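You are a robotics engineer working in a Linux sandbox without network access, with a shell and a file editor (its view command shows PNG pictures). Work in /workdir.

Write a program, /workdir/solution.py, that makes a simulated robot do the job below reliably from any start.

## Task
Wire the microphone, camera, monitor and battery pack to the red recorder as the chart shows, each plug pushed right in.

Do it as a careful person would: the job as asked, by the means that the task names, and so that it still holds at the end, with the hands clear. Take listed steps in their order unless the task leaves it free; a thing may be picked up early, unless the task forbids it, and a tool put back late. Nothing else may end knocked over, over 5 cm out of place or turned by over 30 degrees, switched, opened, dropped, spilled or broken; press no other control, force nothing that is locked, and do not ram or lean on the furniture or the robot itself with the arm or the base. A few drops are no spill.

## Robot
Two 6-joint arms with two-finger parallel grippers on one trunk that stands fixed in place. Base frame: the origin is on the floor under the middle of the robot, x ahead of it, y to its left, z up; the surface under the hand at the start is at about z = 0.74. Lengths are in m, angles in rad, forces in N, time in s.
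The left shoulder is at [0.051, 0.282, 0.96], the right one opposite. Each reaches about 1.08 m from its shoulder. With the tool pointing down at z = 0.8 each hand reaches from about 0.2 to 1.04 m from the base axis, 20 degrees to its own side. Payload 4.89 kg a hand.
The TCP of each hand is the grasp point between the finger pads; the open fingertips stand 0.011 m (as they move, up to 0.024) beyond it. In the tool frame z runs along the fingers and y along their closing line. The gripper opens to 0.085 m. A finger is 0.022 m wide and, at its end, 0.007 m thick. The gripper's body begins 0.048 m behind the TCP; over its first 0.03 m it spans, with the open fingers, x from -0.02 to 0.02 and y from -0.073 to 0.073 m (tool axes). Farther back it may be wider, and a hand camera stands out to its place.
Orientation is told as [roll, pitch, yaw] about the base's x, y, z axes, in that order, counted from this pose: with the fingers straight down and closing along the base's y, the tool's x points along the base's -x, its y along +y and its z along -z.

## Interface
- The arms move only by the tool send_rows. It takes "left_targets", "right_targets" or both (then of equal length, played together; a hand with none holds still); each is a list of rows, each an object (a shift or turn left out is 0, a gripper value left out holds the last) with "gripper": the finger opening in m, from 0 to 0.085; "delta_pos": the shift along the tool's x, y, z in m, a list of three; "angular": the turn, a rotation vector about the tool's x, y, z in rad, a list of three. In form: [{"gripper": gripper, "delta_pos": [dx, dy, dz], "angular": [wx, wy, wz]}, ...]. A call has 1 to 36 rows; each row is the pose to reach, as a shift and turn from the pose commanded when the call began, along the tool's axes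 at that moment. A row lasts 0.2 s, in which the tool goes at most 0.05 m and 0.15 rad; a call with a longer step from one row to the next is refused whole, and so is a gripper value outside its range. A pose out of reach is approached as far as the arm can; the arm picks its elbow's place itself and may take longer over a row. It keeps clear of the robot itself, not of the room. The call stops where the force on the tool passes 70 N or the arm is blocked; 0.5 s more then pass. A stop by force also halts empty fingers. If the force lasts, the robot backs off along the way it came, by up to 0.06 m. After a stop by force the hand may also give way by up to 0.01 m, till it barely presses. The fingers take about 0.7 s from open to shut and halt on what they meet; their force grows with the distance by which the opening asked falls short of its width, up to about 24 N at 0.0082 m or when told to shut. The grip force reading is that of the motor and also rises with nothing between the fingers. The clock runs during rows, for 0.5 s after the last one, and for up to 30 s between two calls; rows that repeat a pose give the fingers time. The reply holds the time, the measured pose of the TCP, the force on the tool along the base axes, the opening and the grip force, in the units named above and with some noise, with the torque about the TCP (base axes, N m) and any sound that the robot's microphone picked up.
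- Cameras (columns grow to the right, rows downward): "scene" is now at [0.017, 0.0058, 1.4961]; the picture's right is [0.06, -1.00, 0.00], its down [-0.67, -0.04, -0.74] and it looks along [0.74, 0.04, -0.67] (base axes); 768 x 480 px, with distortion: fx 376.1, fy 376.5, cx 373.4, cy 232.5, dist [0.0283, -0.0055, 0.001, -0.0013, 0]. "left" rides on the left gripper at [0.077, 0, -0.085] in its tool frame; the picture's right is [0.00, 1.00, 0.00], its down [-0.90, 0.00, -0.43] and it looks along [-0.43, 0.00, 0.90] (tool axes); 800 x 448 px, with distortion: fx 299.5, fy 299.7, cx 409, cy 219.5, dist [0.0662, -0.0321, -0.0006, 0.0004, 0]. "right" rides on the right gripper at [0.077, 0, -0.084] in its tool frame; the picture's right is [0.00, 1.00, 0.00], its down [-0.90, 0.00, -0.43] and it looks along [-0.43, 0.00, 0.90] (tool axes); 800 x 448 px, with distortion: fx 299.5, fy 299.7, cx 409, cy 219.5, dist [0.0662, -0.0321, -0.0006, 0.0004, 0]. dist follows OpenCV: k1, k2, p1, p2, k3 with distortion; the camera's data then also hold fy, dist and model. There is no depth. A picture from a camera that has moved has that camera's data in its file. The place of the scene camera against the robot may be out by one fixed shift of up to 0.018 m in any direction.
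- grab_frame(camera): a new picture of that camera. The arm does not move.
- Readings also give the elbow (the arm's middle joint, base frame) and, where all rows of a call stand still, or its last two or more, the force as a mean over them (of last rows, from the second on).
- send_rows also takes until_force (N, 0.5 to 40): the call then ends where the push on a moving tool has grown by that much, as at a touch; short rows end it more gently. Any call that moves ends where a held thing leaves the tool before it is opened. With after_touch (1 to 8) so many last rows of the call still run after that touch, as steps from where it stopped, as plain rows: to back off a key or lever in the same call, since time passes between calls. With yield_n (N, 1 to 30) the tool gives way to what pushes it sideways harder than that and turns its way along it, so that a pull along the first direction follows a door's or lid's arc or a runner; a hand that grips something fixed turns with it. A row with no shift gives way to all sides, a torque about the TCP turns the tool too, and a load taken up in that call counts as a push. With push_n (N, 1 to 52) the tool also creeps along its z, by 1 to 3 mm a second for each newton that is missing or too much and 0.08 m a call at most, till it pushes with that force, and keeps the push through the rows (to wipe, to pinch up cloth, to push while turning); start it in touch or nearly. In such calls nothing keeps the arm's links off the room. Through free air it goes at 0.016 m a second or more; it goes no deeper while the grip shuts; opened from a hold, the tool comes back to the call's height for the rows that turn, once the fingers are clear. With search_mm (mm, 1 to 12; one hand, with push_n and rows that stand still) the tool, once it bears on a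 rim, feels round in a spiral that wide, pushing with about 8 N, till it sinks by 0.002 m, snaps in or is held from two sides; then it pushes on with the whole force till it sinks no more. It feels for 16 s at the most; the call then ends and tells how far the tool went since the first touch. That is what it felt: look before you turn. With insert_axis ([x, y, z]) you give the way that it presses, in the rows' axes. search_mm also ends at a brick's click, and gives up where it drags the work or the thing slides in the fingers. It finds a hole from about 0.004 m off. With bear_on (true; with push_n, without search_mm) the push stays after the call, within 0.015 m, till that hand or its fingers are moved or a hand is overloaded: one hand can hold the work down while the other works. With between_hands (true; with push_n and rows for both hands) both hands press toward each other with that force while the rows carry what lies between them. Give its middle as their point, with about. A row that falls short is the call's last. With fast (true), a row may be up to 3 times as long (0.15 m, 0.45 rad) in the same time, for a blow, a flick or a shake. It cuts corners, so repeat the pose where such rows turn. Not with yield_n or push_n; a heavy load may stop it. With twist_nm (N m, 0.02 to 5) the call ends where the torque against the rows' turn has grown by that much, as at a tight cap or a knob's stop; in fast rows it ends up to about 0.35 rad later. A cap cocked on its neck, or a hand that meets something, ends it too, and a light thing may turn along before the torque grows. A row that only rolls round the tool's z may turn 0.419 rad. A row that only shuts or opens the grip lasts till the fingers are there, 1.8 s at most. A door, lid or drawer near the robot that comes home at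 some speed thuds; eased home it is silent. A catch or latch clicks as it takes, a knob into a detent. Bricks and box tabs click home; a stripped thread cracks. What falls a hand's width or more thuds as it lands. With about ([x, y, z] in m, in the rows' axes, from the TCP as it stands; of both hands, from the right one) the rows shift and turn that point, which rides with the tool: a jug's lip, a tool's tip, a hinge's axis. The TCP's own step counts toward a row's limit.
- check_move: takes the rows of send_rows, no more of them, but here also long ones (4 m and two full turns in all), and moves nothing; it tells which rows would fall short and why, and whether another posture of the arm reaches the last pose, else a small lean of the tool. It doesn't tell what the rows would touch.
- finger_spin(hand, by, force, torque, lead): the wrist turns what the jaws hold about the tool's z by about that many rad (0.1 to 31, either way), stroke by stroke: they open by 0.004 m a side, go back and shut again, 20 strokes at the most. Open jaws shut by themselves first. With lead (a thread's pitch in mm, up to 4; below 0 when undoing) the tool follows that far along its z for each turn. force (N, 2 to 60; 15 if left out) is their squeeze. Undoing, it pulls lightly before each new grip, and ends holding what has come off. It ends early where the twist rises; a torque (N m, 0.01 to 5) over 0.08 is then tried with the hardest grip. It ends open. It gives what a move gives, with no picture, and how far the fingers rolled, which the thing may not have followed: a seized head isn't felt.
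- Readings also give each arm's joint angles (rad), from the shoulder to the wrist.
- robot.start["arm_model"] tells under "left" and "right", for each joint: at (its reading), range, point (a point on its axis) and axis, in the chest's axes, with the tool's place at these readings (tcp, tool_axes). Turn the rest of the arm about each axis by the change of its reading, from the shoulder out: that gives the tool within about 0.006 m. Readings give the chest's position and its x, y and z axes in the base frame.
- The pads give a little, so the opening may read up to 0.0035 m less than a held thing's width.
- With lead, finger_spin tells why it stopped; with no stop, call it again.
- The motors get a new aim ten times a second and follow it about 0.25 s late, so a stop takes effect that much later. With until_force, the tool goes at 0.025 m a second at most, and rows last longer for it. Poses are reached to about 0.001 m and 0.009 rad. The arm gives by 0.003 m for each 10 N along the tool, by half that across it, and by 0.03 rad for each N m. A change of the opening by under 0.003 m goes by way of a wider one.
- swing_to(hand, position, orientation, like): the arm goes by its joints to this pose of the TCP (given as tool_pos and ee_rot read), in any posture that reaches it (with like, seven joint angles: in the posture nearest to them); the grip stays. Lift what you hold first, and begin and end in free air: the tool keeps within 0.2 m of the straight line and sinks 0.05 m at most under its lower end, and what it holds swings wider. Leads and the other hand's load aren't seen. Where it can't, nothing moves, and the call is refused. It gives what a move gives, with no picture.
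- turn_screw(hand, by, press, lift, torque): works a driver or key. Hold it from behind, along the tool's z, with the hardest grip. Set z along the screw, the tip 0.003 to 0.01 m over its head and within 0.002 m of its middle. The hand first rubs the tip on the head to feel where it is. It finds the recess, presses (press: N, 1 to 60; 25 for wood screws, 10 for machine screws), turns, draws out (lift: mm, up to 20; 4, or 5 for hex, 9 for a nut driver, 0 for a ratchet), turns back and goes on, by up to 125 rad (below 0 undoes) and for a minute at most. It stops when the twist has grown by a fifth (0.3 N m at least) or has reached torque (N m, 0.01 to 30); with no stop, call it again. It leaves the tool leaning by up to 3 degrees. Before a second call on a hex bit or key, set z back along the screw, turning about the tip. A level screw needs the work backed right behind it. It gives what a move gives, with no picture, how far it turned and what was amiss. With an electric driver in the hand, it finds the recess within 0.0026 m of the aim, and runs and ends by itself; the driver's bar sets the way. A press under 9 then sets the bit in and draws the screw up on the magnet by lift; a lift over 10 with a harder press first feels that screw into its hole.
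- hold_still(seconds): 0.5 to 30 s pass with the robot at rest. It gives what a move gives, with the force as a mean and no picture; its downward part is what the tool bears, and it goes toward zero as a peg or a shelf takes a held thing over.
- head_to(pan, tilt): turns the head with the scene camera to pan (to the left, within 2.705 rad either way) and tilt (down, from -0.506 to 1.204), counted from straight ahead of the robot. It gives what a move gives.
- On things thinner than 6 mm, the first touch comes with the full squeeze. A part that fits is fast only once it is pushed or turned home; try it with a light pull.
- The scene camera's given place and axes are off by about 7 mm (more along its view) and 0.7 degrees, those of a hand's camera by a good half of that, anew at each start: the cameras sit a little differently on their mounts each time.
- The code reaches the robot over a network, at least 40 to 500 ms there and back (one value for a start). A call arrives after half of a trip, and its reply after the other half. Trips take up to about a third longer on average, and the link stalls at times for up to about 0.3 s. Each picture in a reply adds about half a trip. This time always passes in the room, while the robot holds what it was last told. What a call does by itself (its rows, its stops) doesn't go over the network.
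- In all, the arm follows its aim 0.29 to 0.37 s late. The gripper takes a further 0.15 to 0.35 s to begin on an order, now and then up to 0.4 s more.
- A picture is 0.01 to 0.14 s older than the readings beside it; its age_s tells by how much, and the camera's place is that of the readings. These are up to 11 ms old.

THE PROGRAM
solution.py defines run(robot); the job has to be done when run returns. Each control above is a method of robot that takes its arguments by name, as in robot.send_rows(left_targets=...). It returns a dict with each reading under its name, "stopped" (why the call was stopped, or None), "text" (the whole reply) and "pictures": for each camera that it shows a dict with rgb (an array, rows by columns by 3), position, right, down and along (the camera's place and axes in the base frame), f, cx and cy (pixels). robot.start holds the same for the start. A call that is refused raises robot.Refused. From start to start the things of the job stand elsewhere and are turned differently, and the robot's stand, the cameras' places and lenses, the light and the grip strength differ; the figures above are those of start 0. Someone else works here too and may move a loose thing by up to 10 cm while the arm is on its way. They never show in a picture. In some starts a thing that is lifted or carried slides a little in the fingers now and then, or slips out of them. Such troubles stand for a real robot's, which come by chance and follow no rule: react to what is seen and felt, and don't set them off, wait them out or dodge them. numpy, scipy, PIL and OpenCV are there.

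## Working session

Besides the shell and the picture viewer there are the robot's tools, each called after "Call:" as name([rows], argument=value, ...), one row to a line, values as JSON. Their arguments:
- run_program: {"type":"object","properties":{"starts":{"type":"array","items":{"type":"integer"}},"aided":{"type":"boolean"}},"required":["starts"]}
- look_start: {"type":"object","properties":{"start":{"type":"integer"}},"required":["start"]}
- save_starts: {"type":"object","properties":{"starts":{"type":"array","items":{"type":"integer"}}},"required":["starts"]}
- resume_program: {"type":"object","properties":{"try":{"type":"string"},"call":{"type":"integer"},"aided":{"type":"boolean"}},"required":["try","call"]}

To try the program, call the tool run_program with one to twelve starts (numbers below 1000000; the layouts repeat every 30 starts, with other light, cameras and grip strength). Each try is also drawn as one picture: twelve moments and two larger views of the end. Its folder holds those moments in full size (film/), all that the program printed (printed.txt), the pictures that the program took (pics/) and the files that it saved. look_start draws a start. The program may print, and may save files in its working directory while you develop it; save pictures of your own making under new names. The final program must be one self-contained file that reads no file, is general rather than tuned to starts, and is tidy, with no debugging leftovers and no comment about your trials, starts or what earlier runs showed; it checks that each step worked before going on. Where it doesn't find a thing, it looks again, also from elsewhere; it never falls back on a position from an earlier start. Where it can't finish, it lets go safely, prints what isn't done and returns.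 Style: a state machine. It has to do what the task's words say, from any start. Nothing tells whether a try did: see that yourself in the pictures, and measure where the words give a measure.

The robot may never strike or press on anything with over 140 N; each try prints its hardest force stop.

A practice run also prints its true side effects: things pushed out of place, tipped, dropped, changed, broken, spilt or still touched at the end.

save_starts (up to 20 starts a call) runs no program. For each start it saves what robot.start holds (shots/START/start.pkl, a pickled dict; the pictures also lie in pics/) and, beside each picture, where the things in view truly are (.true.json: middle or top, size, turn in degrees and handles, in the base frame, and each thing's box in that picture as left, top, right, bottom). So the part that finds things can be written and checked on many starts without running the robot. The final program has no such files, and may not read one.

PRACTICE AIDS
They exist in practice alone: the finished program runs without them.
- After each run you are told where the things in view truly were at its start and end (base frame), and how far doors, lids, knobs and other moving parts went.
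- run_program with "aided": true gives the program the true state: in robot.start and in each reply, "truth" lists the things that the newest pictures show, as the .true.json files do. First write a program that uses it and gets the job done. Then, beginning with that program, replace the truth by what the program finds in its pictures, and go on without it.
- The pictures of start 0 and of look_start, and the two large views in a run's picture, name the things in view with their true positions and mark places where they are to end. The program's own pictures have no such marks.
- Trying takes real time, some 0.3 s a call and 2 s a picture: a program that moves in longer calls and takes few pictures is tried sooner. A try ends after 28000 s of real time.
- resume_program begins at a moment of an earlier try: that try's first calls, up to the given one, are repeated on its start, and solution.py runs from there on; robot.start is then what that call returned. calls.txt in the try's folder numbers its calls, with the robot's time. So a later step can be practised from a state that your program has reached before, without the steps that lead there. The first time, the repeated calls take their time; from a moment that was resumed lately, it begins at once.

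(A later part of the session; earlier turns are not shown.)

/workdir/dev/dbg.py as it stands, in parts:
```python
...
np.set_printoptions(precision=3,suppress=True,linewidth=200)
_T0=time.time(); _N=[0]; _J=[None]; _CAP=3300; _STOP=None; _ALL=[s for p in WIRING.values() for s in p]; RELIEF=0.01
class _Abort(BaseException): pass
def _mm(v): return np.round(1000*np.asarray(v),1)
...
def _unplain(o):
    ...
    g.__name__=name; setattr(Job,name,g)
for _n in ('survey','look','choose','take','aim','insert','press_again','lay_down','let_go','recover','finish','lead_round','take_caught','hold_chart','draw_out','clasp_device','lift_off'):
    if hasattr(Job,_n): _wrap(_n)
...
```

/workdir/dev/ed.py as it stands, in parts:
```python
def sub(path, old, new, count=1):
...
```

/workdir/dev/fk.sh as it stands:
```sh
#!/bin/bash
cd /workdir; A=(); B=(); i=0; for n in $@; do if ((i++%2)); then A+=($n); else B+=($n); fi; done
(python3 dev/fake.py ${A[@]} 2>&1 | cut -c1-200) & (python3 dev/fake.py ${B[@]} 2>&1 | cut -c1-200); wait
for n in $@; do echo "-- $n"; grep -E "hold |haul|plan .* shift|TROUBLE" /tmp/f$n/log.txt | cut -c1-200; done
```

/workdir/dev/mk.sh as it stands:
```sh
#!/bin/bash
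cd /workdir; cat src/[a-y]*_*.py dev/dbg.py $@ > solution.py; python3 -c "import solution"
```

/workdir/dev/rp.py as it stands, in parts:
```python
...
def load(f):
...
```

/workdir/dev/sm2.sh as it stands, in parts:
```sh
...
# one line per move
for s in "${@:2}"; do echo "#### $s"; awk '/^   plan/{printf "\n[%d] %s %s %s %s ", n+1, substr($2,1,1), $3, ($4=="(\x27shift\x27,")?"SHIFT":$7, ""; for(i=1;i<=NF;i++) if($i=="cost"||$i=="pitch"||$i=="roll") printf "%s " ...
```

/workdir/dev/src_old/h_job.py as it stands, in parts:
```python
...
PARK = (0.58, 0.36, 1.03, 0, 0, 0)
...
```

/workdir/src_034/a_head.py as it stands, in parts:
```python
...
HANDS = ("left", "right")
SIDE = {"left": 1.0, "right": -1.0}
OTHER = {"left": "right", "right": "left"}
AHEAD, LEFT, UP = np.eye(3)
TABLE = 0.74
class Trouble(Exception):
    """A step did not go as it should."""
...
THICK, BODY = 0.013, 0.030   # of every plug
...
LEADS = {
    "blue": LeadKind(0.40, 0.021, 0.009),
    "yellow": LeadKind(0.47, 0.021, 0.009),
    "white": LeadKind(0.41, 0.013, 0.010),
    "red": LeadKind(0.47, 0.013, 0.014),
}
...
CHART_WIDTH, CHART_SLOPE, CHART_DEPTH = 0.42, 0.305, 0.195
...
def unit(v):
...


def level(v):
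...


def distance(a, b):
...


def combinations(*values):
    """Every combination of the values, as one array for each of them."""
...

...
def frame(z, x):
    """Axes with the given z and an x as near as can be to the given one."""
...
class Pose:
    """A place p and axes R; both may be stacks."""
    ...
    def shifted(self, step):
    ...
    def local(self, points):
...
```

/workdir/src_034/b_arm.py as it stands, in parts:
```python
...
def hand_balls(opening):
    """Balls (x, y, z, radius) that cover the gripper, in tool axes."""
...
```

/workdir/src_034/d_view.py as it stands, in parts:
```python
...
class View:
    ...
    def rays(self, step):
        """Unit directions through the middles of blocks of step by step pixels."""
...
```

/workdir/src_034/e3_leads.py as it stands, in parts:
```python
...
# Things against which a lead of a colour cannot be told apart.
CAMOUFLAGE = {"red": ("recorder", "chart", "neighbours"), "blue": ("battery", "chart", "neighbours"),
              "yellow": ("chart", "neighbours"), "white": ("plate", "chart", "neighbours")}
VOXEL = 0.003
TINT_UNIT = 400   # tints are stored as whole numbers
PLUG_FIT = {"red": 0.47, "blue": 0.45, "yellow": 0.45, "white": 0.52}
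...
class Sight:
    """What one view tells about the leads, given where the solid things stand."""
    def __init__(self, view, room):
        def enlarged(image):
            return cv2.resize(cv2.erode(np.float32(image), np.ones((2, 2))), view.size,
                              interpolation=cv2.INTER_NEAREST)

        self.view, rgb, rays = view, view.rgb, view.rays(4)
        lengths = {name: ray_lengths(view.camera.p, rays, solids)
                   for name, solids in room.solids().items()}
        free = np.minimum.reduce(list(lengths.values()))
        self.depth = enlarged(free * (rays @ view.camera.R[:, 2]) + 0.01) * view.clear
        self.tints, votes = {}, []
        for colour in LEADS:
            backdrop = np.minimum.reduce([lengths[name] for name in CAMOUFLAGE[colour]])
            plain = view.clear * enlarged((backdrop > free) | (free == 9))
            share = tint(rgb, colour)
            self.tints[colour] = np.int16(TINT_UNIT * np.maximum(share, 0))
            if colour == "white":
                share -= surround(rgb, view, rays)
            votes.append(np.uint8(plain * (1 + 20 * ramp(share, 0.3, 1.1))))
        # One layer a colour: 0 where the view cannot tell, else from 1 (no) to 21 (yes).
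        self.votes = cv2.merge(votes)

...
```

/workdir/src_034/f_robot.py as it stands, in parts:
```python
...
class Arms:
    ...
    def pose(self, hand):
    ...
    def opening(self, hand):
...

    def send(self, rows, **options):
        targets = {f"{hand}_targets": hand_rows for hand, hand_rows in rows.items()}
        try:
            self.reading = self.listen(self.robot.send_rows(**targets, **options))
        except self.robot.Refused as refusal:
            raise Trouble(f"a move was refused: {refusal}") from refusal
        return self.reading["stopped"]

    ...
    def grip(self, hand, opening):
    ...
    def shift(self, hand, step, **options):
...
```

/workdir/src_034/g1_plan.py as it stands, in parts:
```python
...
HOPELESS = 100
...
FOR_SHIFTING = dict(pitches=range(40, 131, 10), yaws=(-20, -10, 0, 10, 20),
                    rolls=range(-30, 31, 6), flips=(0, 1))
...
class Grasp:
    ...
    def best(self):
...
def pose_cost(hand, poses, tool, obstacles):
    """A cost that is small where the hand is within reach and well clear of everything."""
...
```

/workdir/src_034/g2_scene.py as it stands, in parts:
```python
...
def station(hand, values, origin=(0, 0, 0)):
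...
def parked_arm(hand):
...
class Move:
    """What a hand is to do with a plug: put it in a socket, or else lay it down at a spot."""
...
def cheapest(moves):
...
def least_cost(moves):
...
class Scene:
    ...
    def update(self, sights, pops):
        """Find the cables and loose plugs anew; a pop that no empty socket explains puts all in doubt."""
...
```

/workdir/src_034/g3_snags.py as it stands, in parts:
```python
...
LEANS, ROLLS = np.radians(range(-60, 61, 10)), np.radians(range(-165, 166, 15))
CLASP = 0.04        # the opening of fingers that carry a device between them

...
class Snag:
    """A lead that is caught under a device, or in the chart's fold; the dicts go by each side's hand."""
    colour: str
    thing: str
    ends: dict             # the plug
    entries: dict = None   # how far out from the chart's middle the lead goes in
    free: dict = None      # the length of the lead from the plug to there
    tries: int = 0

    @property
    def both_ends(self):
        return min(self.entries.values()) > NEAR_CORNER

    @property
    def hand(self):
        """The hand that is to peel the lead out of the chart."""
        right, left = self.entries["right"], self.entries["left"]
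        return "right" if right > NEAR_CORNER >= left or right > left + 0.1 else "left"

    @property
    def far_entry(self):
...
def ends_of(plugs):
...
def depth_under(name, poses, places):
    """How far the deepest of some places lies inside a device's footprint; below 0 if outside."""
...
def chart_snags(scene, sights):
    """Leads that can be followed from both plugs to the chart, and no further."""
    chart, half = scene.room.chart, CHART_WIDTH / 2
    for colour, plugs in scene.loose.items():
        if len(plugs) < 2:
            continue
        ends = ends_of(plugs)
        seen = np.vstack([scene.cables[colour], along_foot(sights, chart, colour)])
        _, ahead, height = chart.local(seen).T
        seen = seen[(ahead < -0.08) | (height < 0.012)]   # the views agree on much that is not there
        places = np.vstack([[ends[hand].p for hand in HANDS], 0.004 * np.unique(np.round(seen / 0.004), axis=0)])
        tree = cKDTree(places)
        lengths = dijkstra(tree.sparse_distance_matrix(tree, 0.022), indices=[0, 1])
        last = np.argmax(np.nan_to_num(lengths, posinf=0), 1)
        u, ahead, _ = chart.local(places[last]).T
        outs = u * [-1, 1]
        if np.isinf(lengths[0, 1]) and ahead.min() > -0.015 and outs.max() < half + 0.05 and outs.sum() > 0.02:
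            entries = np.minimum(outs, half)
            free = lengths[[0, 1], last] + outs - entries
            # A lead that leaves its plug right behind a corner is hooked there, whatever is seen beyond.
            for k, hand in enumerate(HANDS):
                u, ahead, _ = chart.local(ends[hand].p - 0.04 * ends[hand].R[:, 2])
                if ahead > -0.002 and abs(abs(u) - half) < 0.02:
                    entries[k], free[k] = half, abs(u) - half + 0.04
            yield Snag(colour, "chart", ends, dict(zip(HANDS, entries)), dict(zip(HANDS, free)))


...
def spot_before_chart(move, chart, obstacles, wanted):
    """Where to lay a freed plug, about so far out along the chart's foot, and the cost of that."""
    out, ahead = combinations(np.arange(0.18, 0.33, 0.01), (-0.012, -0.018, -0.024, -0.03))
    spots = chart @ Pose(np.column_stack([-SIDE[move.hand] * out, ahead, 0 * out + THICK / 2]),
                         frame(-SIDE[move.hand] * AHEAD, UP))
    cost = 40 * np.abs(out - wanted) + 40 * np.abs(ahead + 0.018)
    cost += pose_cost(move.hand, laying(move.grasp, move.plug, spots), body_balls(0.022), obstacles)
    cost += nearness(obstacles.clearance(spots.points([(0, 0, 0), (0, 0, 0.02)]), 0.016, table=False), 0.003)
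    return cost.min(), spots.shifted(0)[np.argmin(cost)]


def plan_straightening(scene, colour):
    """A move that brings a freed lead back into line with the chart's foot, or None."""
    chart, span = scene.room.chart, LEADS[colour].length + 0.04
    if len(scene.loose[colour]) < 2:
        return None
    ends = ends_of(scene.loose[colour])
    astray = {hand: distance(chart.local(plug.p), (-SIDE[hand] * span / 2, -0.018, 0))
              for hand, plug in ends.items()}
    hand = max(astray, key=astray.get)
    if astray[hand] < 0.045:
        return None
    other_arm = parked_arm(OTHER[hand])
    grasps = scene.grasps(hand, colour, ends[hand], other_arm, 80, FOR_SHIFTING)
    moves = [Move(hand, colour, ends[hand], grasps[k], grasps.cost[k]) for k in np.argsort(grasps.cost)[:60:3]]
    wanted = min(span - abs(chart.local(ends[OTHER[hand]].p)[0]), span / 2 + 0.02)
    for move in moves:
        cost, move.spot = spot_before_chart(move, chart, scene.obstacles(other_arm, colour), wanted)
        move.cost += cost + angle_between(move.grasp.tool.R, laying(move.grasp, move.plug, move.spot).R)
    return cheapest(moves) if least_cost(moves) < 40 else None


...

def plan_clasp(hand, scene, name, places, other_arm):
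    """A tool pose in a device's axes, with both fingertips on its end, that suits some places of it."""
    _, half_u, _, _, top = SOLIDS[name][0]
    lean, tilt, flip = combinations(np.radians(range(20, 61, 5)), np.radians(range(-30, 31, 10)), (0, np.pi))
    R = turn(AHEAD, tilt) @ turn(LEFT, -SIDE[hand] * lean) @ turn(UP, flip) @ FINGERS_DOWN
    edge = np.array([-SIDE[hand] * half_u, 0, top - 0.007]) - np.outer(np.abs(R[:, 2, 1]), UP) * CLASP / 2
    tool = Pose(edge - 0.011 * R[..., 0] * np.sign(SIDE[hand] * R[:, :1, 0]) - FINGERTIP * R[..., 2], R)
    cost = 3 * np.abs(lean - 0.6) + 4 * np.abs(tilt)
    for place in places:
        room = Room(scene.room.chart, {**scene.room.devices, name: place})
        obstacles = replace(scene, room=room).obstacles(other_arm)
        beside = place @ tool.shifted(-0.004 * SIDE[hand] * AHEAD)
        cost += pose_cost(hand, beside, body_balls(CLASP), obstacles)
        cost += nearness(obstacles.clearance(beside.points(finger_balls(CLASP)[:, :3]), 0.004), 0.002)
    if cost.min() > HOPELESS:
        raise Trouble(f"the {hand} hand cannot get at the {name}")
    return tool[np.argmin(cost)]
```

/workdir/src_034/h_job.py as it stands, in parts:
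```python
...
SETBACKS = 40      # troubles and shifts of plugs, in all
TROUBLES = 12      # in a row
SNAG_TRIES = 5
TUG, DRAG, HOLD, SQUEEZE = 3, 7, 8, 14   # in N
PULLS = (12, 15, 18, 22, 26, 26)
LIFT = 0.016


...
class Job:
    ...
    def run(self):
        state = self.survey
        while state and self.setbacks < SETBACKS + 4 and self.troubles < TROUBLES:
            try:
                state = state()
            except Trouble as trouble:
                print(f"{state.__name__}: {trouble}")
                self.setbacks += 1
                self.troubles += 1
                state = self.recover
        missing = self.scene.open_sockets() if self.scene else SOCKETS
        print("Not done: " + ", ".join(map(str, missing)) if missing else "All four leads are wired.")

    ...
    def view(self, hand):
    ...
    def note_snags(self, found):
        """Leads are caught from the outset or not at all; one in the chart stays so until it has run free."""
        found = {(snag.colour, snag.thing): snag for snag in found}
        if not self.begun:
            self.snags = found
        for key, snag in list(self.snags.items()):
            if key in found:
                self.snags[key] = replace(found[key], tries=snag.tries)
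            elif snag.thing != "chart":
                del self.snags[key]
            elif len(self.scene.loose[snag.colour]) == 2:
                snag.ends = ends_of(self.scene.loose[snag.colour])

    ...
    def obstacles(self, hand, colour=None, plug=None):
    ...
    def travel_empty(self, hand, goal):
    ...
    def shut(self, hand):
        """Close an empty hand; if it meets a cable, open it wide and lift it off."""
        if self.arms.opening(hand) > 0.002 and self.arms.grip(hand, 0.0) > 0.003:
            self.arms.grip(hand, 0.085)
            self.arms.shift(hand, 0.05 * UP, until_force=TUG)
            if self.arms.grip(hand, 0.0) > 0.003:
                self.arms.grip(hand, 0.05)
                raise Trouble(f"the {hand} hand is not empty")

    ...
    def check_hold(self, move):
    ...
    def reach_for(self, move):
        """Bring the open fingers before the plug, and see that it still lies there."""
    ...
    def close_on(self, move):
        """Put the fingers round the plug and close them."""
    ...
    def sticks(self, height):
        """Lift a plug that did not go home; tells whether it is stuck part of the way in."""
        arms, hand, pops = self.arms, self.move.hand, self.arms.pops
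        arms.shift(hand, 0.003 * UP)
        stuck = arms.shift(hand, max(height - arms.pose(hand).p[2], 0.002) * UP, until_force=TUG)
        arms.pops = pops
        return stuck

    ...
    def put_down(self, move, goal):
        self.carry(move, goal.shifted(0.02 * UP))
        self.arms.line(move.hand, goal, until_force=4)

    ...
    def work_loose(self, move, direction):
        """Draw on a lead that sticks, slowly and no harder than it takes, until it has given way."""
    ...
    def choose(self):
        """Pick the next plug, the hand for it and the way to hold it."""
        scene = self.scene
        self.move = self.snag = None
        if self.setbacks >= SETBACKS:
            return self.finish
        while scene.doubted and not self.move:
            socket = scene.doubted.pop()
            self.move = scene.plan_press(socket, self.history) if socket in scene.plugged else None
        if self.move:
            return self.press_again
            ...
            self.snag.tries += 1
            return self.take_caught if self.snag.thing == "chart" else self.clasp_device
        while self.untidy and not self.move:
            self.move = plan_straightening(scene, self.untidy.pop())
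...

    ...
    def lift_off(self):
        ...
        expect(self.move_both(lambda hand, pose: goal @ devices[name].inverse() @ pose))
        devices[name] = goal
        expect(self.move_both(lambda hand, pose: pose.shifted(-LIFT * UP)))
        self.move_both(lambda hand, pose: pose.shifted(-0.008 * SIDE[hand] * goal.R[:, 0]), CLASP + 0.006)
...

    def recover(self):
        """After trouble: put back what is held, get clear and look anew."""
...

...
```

```bash
cd /workdir; cat > /tmp/e1.py <<'E'
exec(open('/workdir/dev/ed.py').read())
sub('e3_leads.py','''CAMOUFLAGE = {"red": ("recorder", "chart", "neighbours"), "blue": ("battery", "chart", "neighbours"),
              "yellow": ("chart", "neighbours"), "white"''','''CAMOUFLAGE = {"red": ("recorder", "print", "neighbours"), "blue": ("battery", "print", "neighbours"),
              "yellow": ("print", "neighbours"), "white"''')
sub('e3_leads.py','''VOXEL = 0.003
''','''BLANK = 0.025   # the chart bears no print up to this height
VOXEL = 0.003
''')
sub('e3_leads.py','''        self.depth = enlarged(''','''        printed = view.camera.p[2] + lengths["chart"] * rays[..., 2] > TABLE + BLANK
        lengths["print"] = np.where(printed, lengths["chart"], 9)
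        self.depth = enlarged(''')
sub('h_job.py','''        if self.arms.opening(hand) > 0.002 and self.arms.grip(hand, 0.0) > 0.003:''','''        if self.arms.opening(hand) > EMPTY and self.arms.grip(hand, 0.0) > EMPTY:''')
sub('h_job.py','''            if self.arms.grip(hand, 0.0) > 0.003:''','''            if self.arms.grip(hand, 0.0) > EMPTY:''')
sub('h_job.py','''LIFT = 0.016
''','''LIFT = 0.02        # of a device off a lead
EMPTY = 0.001      # the most that shut fingers read with nothing between them
''')
sub('h_job.py','SNAG_TRIES = 5','SNAG_TRIES = 8')
sub('h_job.py','''        stuck = arms.shift(hand, max(height - arms.pose(hand).p[2], 0.002) * UP, until_force=TUG)
''','''        rest = max(height - arms.pose(hand).p[2], 0.002)
        stuck = arms.load(hand) > TUG + 1 or arms.shift(hand, rest * UP, until_force=TUG)
''')
sub('f_robot.py','''    def send(self''','''    def load(self, hand):
        return -self.reading[f"{hand}_ft_force"][2]

    def send(self''')
sub('h_job.py','goal.shifted(0.02 * UP))','goal.shifted(0.035 * UP))')
sub('g3_snags.py','''        right, left = self.entries["right"], self.entries["left"]
''','''        right, left = self.entries["right"], self.entries["left"]
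        if self.both_ends:
            return "left" if self.tries % 2 else "right"
''')
sub('g3_snags.py','''    tries: int = 0
''','''    tries: int = 0
    lifted: bool = False   # the device has been moved off the lead
''')
sub('g3_snags.py','''    out, ahead = combinations(np.arange(0.18, 0.33, 0.01), (-0.012, -0.018, -0.024, -0.03))
    spots = chart @ Pose(np.column_stack([-SIDE[move.hand] * out, ahead, 0 * out + THICK / 2]),
                         frame(-SIDE[move.hand] * AHEAD, UP))
    cost = 40 * np.abs(out - wanted) + 40 * np.abs(ahead + 0.018)
''','''    out, ahead, heading = combinations(np.arange(0.05, 0.33, 0.015), (-0.012, -0.02, -0.03),
                                       np.radians(range(0, 181, 20)))
    along = np.column_stack([-SIDE[move.hand] * np.cos(heading), -np.sin(heading), 0 * heading])
    places = np.column_stack([-SIDE[move.hand] * out, ahead + 0.015 * along[:, 1], 0 * out + THICK / 2])
    spots = chart @ Pose(places, frame(along, UP))
    cost = 40 * np.abs(out - wanted) + 40 * np.abs(ahead + 0.018) + 3 * heading
''')
sub('g3_snags.py','''    chart, span = scene.room.chart, LEADS[colour].length + 0.04
    if len(scene.loose[colour]) < 2:
        return None
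    ends = ends_of(scene.loose[colour])
    astray = {hand: distance(chart.local(plug.p), (-SIDE[hand] * span / 2, -0.018, 0))
              for hand, plug in ends.items()}
    hand = max(astray, key=astray.get)
    if astray[hand] < 0.045:
        return None
''','''    if len(scene.loose[colour]) < 2:
        return None
    chart, ends = scene.room.chart, ends_of(scene.loose[colour])
    astray = {hand: abs(chart.local(plug.p)[1] + 0.015) for hand, plug in ends.items()}
    hand = max(astray, key=astray.get)
    if astray[hand] < 0.033:
        return None
''')
sub('g3_snags.py','''    wanted = min(span - abs(chart.local(ends[OTHER[hand]].p)[0]), span / 2 + 0.02)
''','''    span = distance(*(plug.p for plug in ends.values())) + 0.05
    wanted = min(span - SIDE[hand] * chart.local(ends[OTHER[hand]].p)[0], 0.265)
''')
sub('g3_snags.py','''def plan_clasp(''','''def touches_device(scene, snag):
    """Whether a lead is seen to run right up to a device's foot."""
    places = scene.cables[snag.colour]
    places = places[places[:, 2] < TABLE + 0.007]
    return len(places) > 0 and depth_under(snag.thing, scene.room.devices[snag.thing], places) > -0.006


def plan_sweep(scene, snag):
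    """A move for the plug that lies nearer to a device, and the direction that leads away from the device."""
    device = scene.room.devices[snag.thing]
    plug, far = sorted(snag.ends.values(), key=lambda plug: distance(plug.p, device.p))
    aside = unit(np.cross(UP, far.p - plug.p))
    aside *= np.sign(aside @ (plug.p - device.p))
    spot, moves = Pose(plug.p + 0.02 * aside, frame(level(plug.R[:, 2]), UP)), []
    for hand in HANDS:
        other_arm = parked_arm(OTHER[hand])
        grasps = scene.grasps(hand, snag.colour, plug, other_arm, 80, FOR_SHIFTING)
        grasps.cost += pose_cost(hand, grasps.tool.shifted(SWEEP * aside + 0.02 * UP), hand_balls(THICK),
                                 scene.obstacles(other_arm, snag.colour))
        moves.append(Move(hand, snag.colour, plug, grasps.best(), grasps.cost.min(), spot=spot))
    if least_cost(moves) > HOPELESS:
        raise Trouble(f"the caught {snag.colour} lead is out of reach")
    return cheapest(moves), aside


def plan_clasp(''')
sub('g3_snags.py','''CLASP = 0.04 ''','''SWEEP = 0.09        # how far a plug is drawn aside to get its lead from under an edge
CLASP = 0.04 ''')
sub('h_job.py','''            if key in found:
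                self.snags[key] = replace(found[key], tries=snag.tries)
            elif snag.thing != "chart":
                del self.snags[key]
''','''            if key in found and not snag.lifted:
                self.snags[key] = replace(found[key], tries=snag.tries)
            elif snag.thing != "chart" and not touches_device(self.scene, snag):
                del self.snags[key]
''')
sub('h_job.py','''            return self.take_caught if self.snag.thing == "chart" else self.clasp_device
''','''            if self.snag.thing == "chart":
                return self.take_caught
            return self.sweep_clear if self.snag.lifted else self.clasp_device
''')
sub('h_job.py','''        devices[name] = goal
''','''        devices[name], self.snag.lifted = goal, True
''')
sub('h_job.py','''    def recover(self):''','''    def sweep_clear(self):
        """Draw a lead sideways, out from under an edge of the device that still rests on it."""
        self.move, aside = plan_sweep(self.scene, self.snag)
        arms, move = self.arms, self.move
        self.travel_empty(OTHER[move.hand], station(OTHER[move.hand], PARK))
        self.reach_for(move)
        self.close_on(move)
        arms.shift(move.hand, 0.02 * UP, pace=0.4)
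        if arms.shift(move.hand, SWEEP * aside, until_force=DRAG):
            self.work_loose(move, aside)
        self.check_hold(move)
        del self.snags[move.colour, self.snag.thing]
        return self.lay_down

    def recover(self):''')
sub('h_job.py','''        while state and self.setbacks < SETBACKS + 4 and self.troubles < TROUBLES:''','''        while state and self.setbacks < SETBACKS + 4 and self.troubles < TROUBLES:''')
E
python3 /tmp/e1.py; sed -i "s/'clasp_device','lift_off'/'clasp_device','lift_off','sweep_clear'/" dev/dbg.py; sed -i 's/clasp_device|press_again/clasp_device|press_again|sweep_clear/' dev/sm2.sh; dev/mk.sh; cat dev/lib.py | head; cat > /tmp/t3.py <<'E'
exec(open('dev/lib.py').read()); exec(open('dev/rp.py').read())
def fmt(sc): 
    ch=sc.room.chart; return {c:[_mm(ch.local(p.p))[:2].round().astype(int).tolist() for p in sorted(sc.loose[c],key=lambda p:-p.p[1])] for c in ('red','yellow','blue')}
for f in sys.argv[1:]:
    b,a,V=load(f); sc=a['scene']; old=fmt(sc); S=[Sight(v,sc.room) for v in V[-12:]]; sc.update(S,0); new=fmt(sc)
    d={c:(old[c],new[c]) for c in old if len(old[c])!=len(new[c]) or np.abs(np.array(old[c])-np.array(new[c])).max(initial=0)>3}
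    sn=[(s.colour,_mm([*s.entries.values(),*s.free.values()]).round().tolist()) for s in chart_snags(sc,S)]
    s=int(re.search(r'start(\d+)',f)[1]); print(f[5:8],s,s%30,f.split('/')[-1][:-4],d,sn,flush=True)
E
(python3 /tmp/t3.py runs/034_start221/006_survey.pkl runs/034_start229/014_look.pkl runs/034_start221/010_survey.pkl runs/034_start*/001_survey.pkl > /tmp/o1 2>&1 &  python3 /tmp/t3.py runs/028_start*/001_survey.pkl runs/033_start{182,201,193}/001_survey.pkl > /tmp/o2 2>&1; wait); cat /tmp/o1 /tmp/o2 | cut -c1-220
```

```text
import glob
for _f in sorted(glob.glob('/workdir/src/[a-y]*_*.py')): exec(compile(open(_f).read(),_f,'exec'))
import pickle,time
np.set_printoptions(precision=3,suppress=True,linewidth=160)
034 221 11 006_survey {'red': ([[-241, 19]], [[-242, 20], [91, -2]])} [('red', [210.0, 178.0, 33.0, 88.0])]
034 229 19 014_look {'red': ([[-249, -17]], [[-249, -17], [113, -8]])} []
034 221 11 010_survey {'red': ([[-240, 18], [-232, 10]], [[-239, 18], [90, -5]])} []
034 216 6 001_survey {} [('red', [210.0, 210.0, 50.0, 41.0])]
034 218 8 001_survey {} []
034 219 9 001_survey {} [('red', [210.0, 210.0, 45.0, 49.0])]
034 221 11 001_survey {} [('red', [210.0, 210.0, 48.0, 47.0])]
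034 222 12 001_survey {} [('red', [210.0, -155.0, 152.0, 306.0])]
034 223 13 001_survey {} [('red', [-70.0, 210.0, 330.0, 46.0])]
034 227 17 001_survey {} [('red', [210.0, 210.0, 56.0, 42.0])]
034 229 19 001_survey {} [('red', [210.0, 210.0, 47.0, 49.0])]
034 236 26 001_survey {} [('red', [210.0, 210.0, 52.0, 42.0])]
034 239 29 001_survey {} [('red', [-56.0, 210.0, 269.0, 90.0])]
028 150 0 001_survey {} []
028 151 1 001_survey {} []
028 154 4 001_survey {} []
028 155 5 001_survey {} []
028 156 6 001_survey {} [('red', [210.0, 210.0, 49.0, 42.0])]
028 157 7 001_survey {} []
028 158 8 001_survey {} []
028 160 10 001_survey {} []
028 163 13 001_survey {} [('red', [-70.0, 210.0, 330.0, 46.0])]
028 168 18 001_survey {} []
028 171 21 001_survey {} [('red', [210.0, 210.0, 46.0, 49.0])]
028 176 26 001_survey {} [('red', [210.0, 210.0, 53.0, 42.0])]
033 182 2 001_survey {} [('red', [156.0, 210.0, 102.0, 47.0])]
033 201 21 001_survey {} [('red', [210.0, 210.0, 45.0, 50.0])]
033 193 13 001_survey {} [('red', [-67.0, 210.0, 328.0, 46.0])]
```

```bash
cd /workdir; cat > /tmp/e2.py <<'E'
exec(open('/workdir/dev/ed.py').read())
sub('g3_snags.py','''            return "left" if self.tries % 2 else "right"
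''','''            at_corner = [hand for hand in HANDS if distance(self.ends[hand].p, self.middle) > CHART_WIDTH / 2]
            return at_corner[(self.tries - 1) % len(at_corner)] if at_corner else "left"
''')
sub('g3_snags.py','''    tries: int = 0
''','''    middle: np.ndarray = None   # of the chart's foot
    tries: int = 0
''')
sub('g3_snags.py','dict(zip(HANDS, entries)), dict(zip(HANDS, free)))','dict(zip(HANDS, entries)), dict(zip(HANDS, free)), chart.p)')
sub('h_job.py','''        if self.setbacks >= SETBACKS:
''','''        if self.setbacks >= SETBACKS or self.arms.reading["clock"] > PATIENCE:
''')
sub('h_job.py','''SNAG_TRIES = 8
''','''SNAG_TRIES = 8
PATIENCE = 1900    # in s; no new move is begun after that
''')
E
python3 /tmp/e2.py; dev/mk.sh; cat > /tmp/t1.py <<'E'
exec(open('dev/lib.py').read()); exec(open('dev/rp.py').read())
def sc_(s,n): return _unplain(pickle.load(open(glob.glob(f'runs/034_start{s}/{n}_*.pkl')[0],'rb'))['after'])['scene']
for s,n in ((236,'006'),(219,'006'),(227,'006'),(229,'006'),(239,'007'),(222,'009'),(223,'005')):
    sc=sc_(s,n); ch=sc.room.chart; t=time.time(); m=plan_straightening(sc,'red')
    print(s,m and (m.hand,round(m.cost,1),_mm(ch.local(m.plug.p)),(m.plug.R[:,2]@ch.R).round(1),_mm(ch.local(m.spot.p)),(m.spot.R[:,2]@ch.R).round(1)),round(time.time()-t,1))
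for s,name in ((216,'recorder'),(218,'battery'),(239,'recorder')):
    sc=sc_(s,'003'); sn=Snag('blue',name,ends_of(sc.loose['blue'])); m,a=plan_sweep(sc,sn); print(s,touches_device(sc,sn),m.hand,round(m.cost,1),a.round(2),_mm(m.plug.p))
E
python3 /tmp/t1.py; timeout 400 dev/fk.sh 9 29 2>&1 | tail -12 | cut -c1-200
```

```text
236 ('right', np.float64(18.7), array([141.3, -84.5,   6.5]), array([-0.9,  0.5,  0. ]), array([200. , -25.1,   6.5]), array([-0.9, -0.3,  0. ])) 0.8
219 ('right', np.float64(3.0), array([  93.4, -131.6,    6.7]), array([ 0.2, -1. ,  0. ]), array([155. , -30. ,   6.5]), array([ 1., -0.,  0.])) 0.9
227 ('right', np.float64(4.2), array([ 92.1, -85.8,  11.5]), array([ 0.9, -0.1, -0.3]), array([155. , -30. ,   6.5]), array([1., 0., 0.])) 0.9
229 ('right', np.float64(10.4), array([114.9, -72.2,   6.6]), array([0.8, 0.5, 0. ]), array([170. , -33. ,   6.5]), array([ 0.5, -0.9,  0. ])) 0.8
239 None 0.0
222 None 0.0
223 None 0.0
216 False right 0.1 [ 0.98 -0.21 -0.  ] [ 686.1 -322.1  746.9]
218 False right 0.2 [ 0.98 -0.22 -0.  ] [ 824.4 -390.9  746.6]
239 True right 0.8 [ 1.   -0.07 -0.  ] [ 729.1 -177.4  746.6]
TypeError: unsupported operand type(s) for -: 'float' and 'NoneType'

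sim 30 cpu 0
--- 29
All four leads are wired.
plugged 8 setbacks 2 calls 266 [] real 30s cpu 30s
sim 971 cpu 30
-- 9
-- 29
   hold left across -0.0 z [ 0.44 -0.37 -0.82]
   hold left across -0.0 z [ 0.44 -0.37 -0.82]
   haul 7.0 [0.3, 0.0, 0.0, 0.0, 0.2, 0.0, 0.0, 0.0, 0.0, 0.0, 0.0, 0.0, 0.0, 0.0, 0.0, 0.1, 0.0, 0.0] turns [21, 14, 19, 14, 23, 1, 1, 1, 10, 1, 11, 1, 1, 1, 1, 10, 2, 11]
```

```bash
cd /workdir; grep -n "Snag" dev/fake.py | cut -c1-220; timeout 400 dev/fk.sh 9 2>&1 | grep -B8 TypeError | cut -c1-200
```

```text
--- 9
plugged 0 setbacks 0 calls 8 [] real 0s cpu 1s
ne 38, in hand
    at_corner = [hand for hand in HANDS if distance(self.ends[hand].p, self.middle) > CHART_WIDTH / 2]
                                           ~~~~~~~~^^^^^^^^^^^^^^^^^^^^^^^^^^^^^^^^
  File "/workdir/src/a_head.py", line 111, in distance
    return np.linalg.norm(a - b, axis=-1)
                          ~~^~~
TypeError: unsupported operand type(s) for -: 'float' and 'NoneType'
```

```bash
cd /workdir; grep -n -i "snag" dev/fake.py | cut -c1-260; cat dev/fk.sh
```

```text
8:        s.scene,s.snags=_unplain(pickle.load(open(f'/workdir/data/snag{n}.pkl','rb'))); s.loose={c:list(v) for c,v in s.scene.loose.items()}; s.held={}; s.moved=set()
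22:            if 'until_force' in kw and J.snag and J.move and h!=J.move.hand and h not in s.held and c[h+'_gripper_width']<0.001 and kw['until_force']==6: c['stopped']='touch'
36:        both=J.snag and J.snag.thing!='chart' and 'left_targets' in kw and 'right_targets' in kw and len(kw['left_targets'])==1
37:        if both: s.moved.add(J.snag.colour)
48:    if not self.begun or self.snags: self.note_snags([replace(x,ends=ends_of(sc.loose[x.colour])) for x in F.snags if x.colour not in F.moved])
#!/bin/bash
cd /workdir; A=(); B=(); i=0; for n in $@; do if ((i++%2)); then A+=($n); else B+=($n); fi; done
(python3 dev/fake.py ${A[@]} 2>&1 | cut -c1-200) & (python3 dev/fake.py ${B[@]} 2>&1 | cut -c1-200); wait
for n in $@; do echo "-- $n"; grep -E "hold |haul|plan .* shift|TROUBLE" /tmp/f$n/log.txt | cut -c1-200; done
```

```bash
cd /workdir; sed -i 's/replace(x,ends=ends_of(sc.loose\[x.colour\]))/replace(x,ends=ends_of(sc.loose[x.colour]),middle=sc.room.chart.p)/' dev/fake.py; timeout 400 dev/fk.sh 9 6 2>&1 | grep -E "wired|Not done|Error|plugged" | cut -c1-200; sed -i "s/_CAP=3300/_CAP=3600/" dev/dbg.py; dev/mk.sh; rm -rf src_035; cp -r src src_035
```

```text
All four leads are wired.
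plugged 8 setbacks 2 calls 295 [] real 34s cpu 34s
All four leads are wired.
plugged 8 setbacks 2 calls 270 [] real 35s cpu 35s
```

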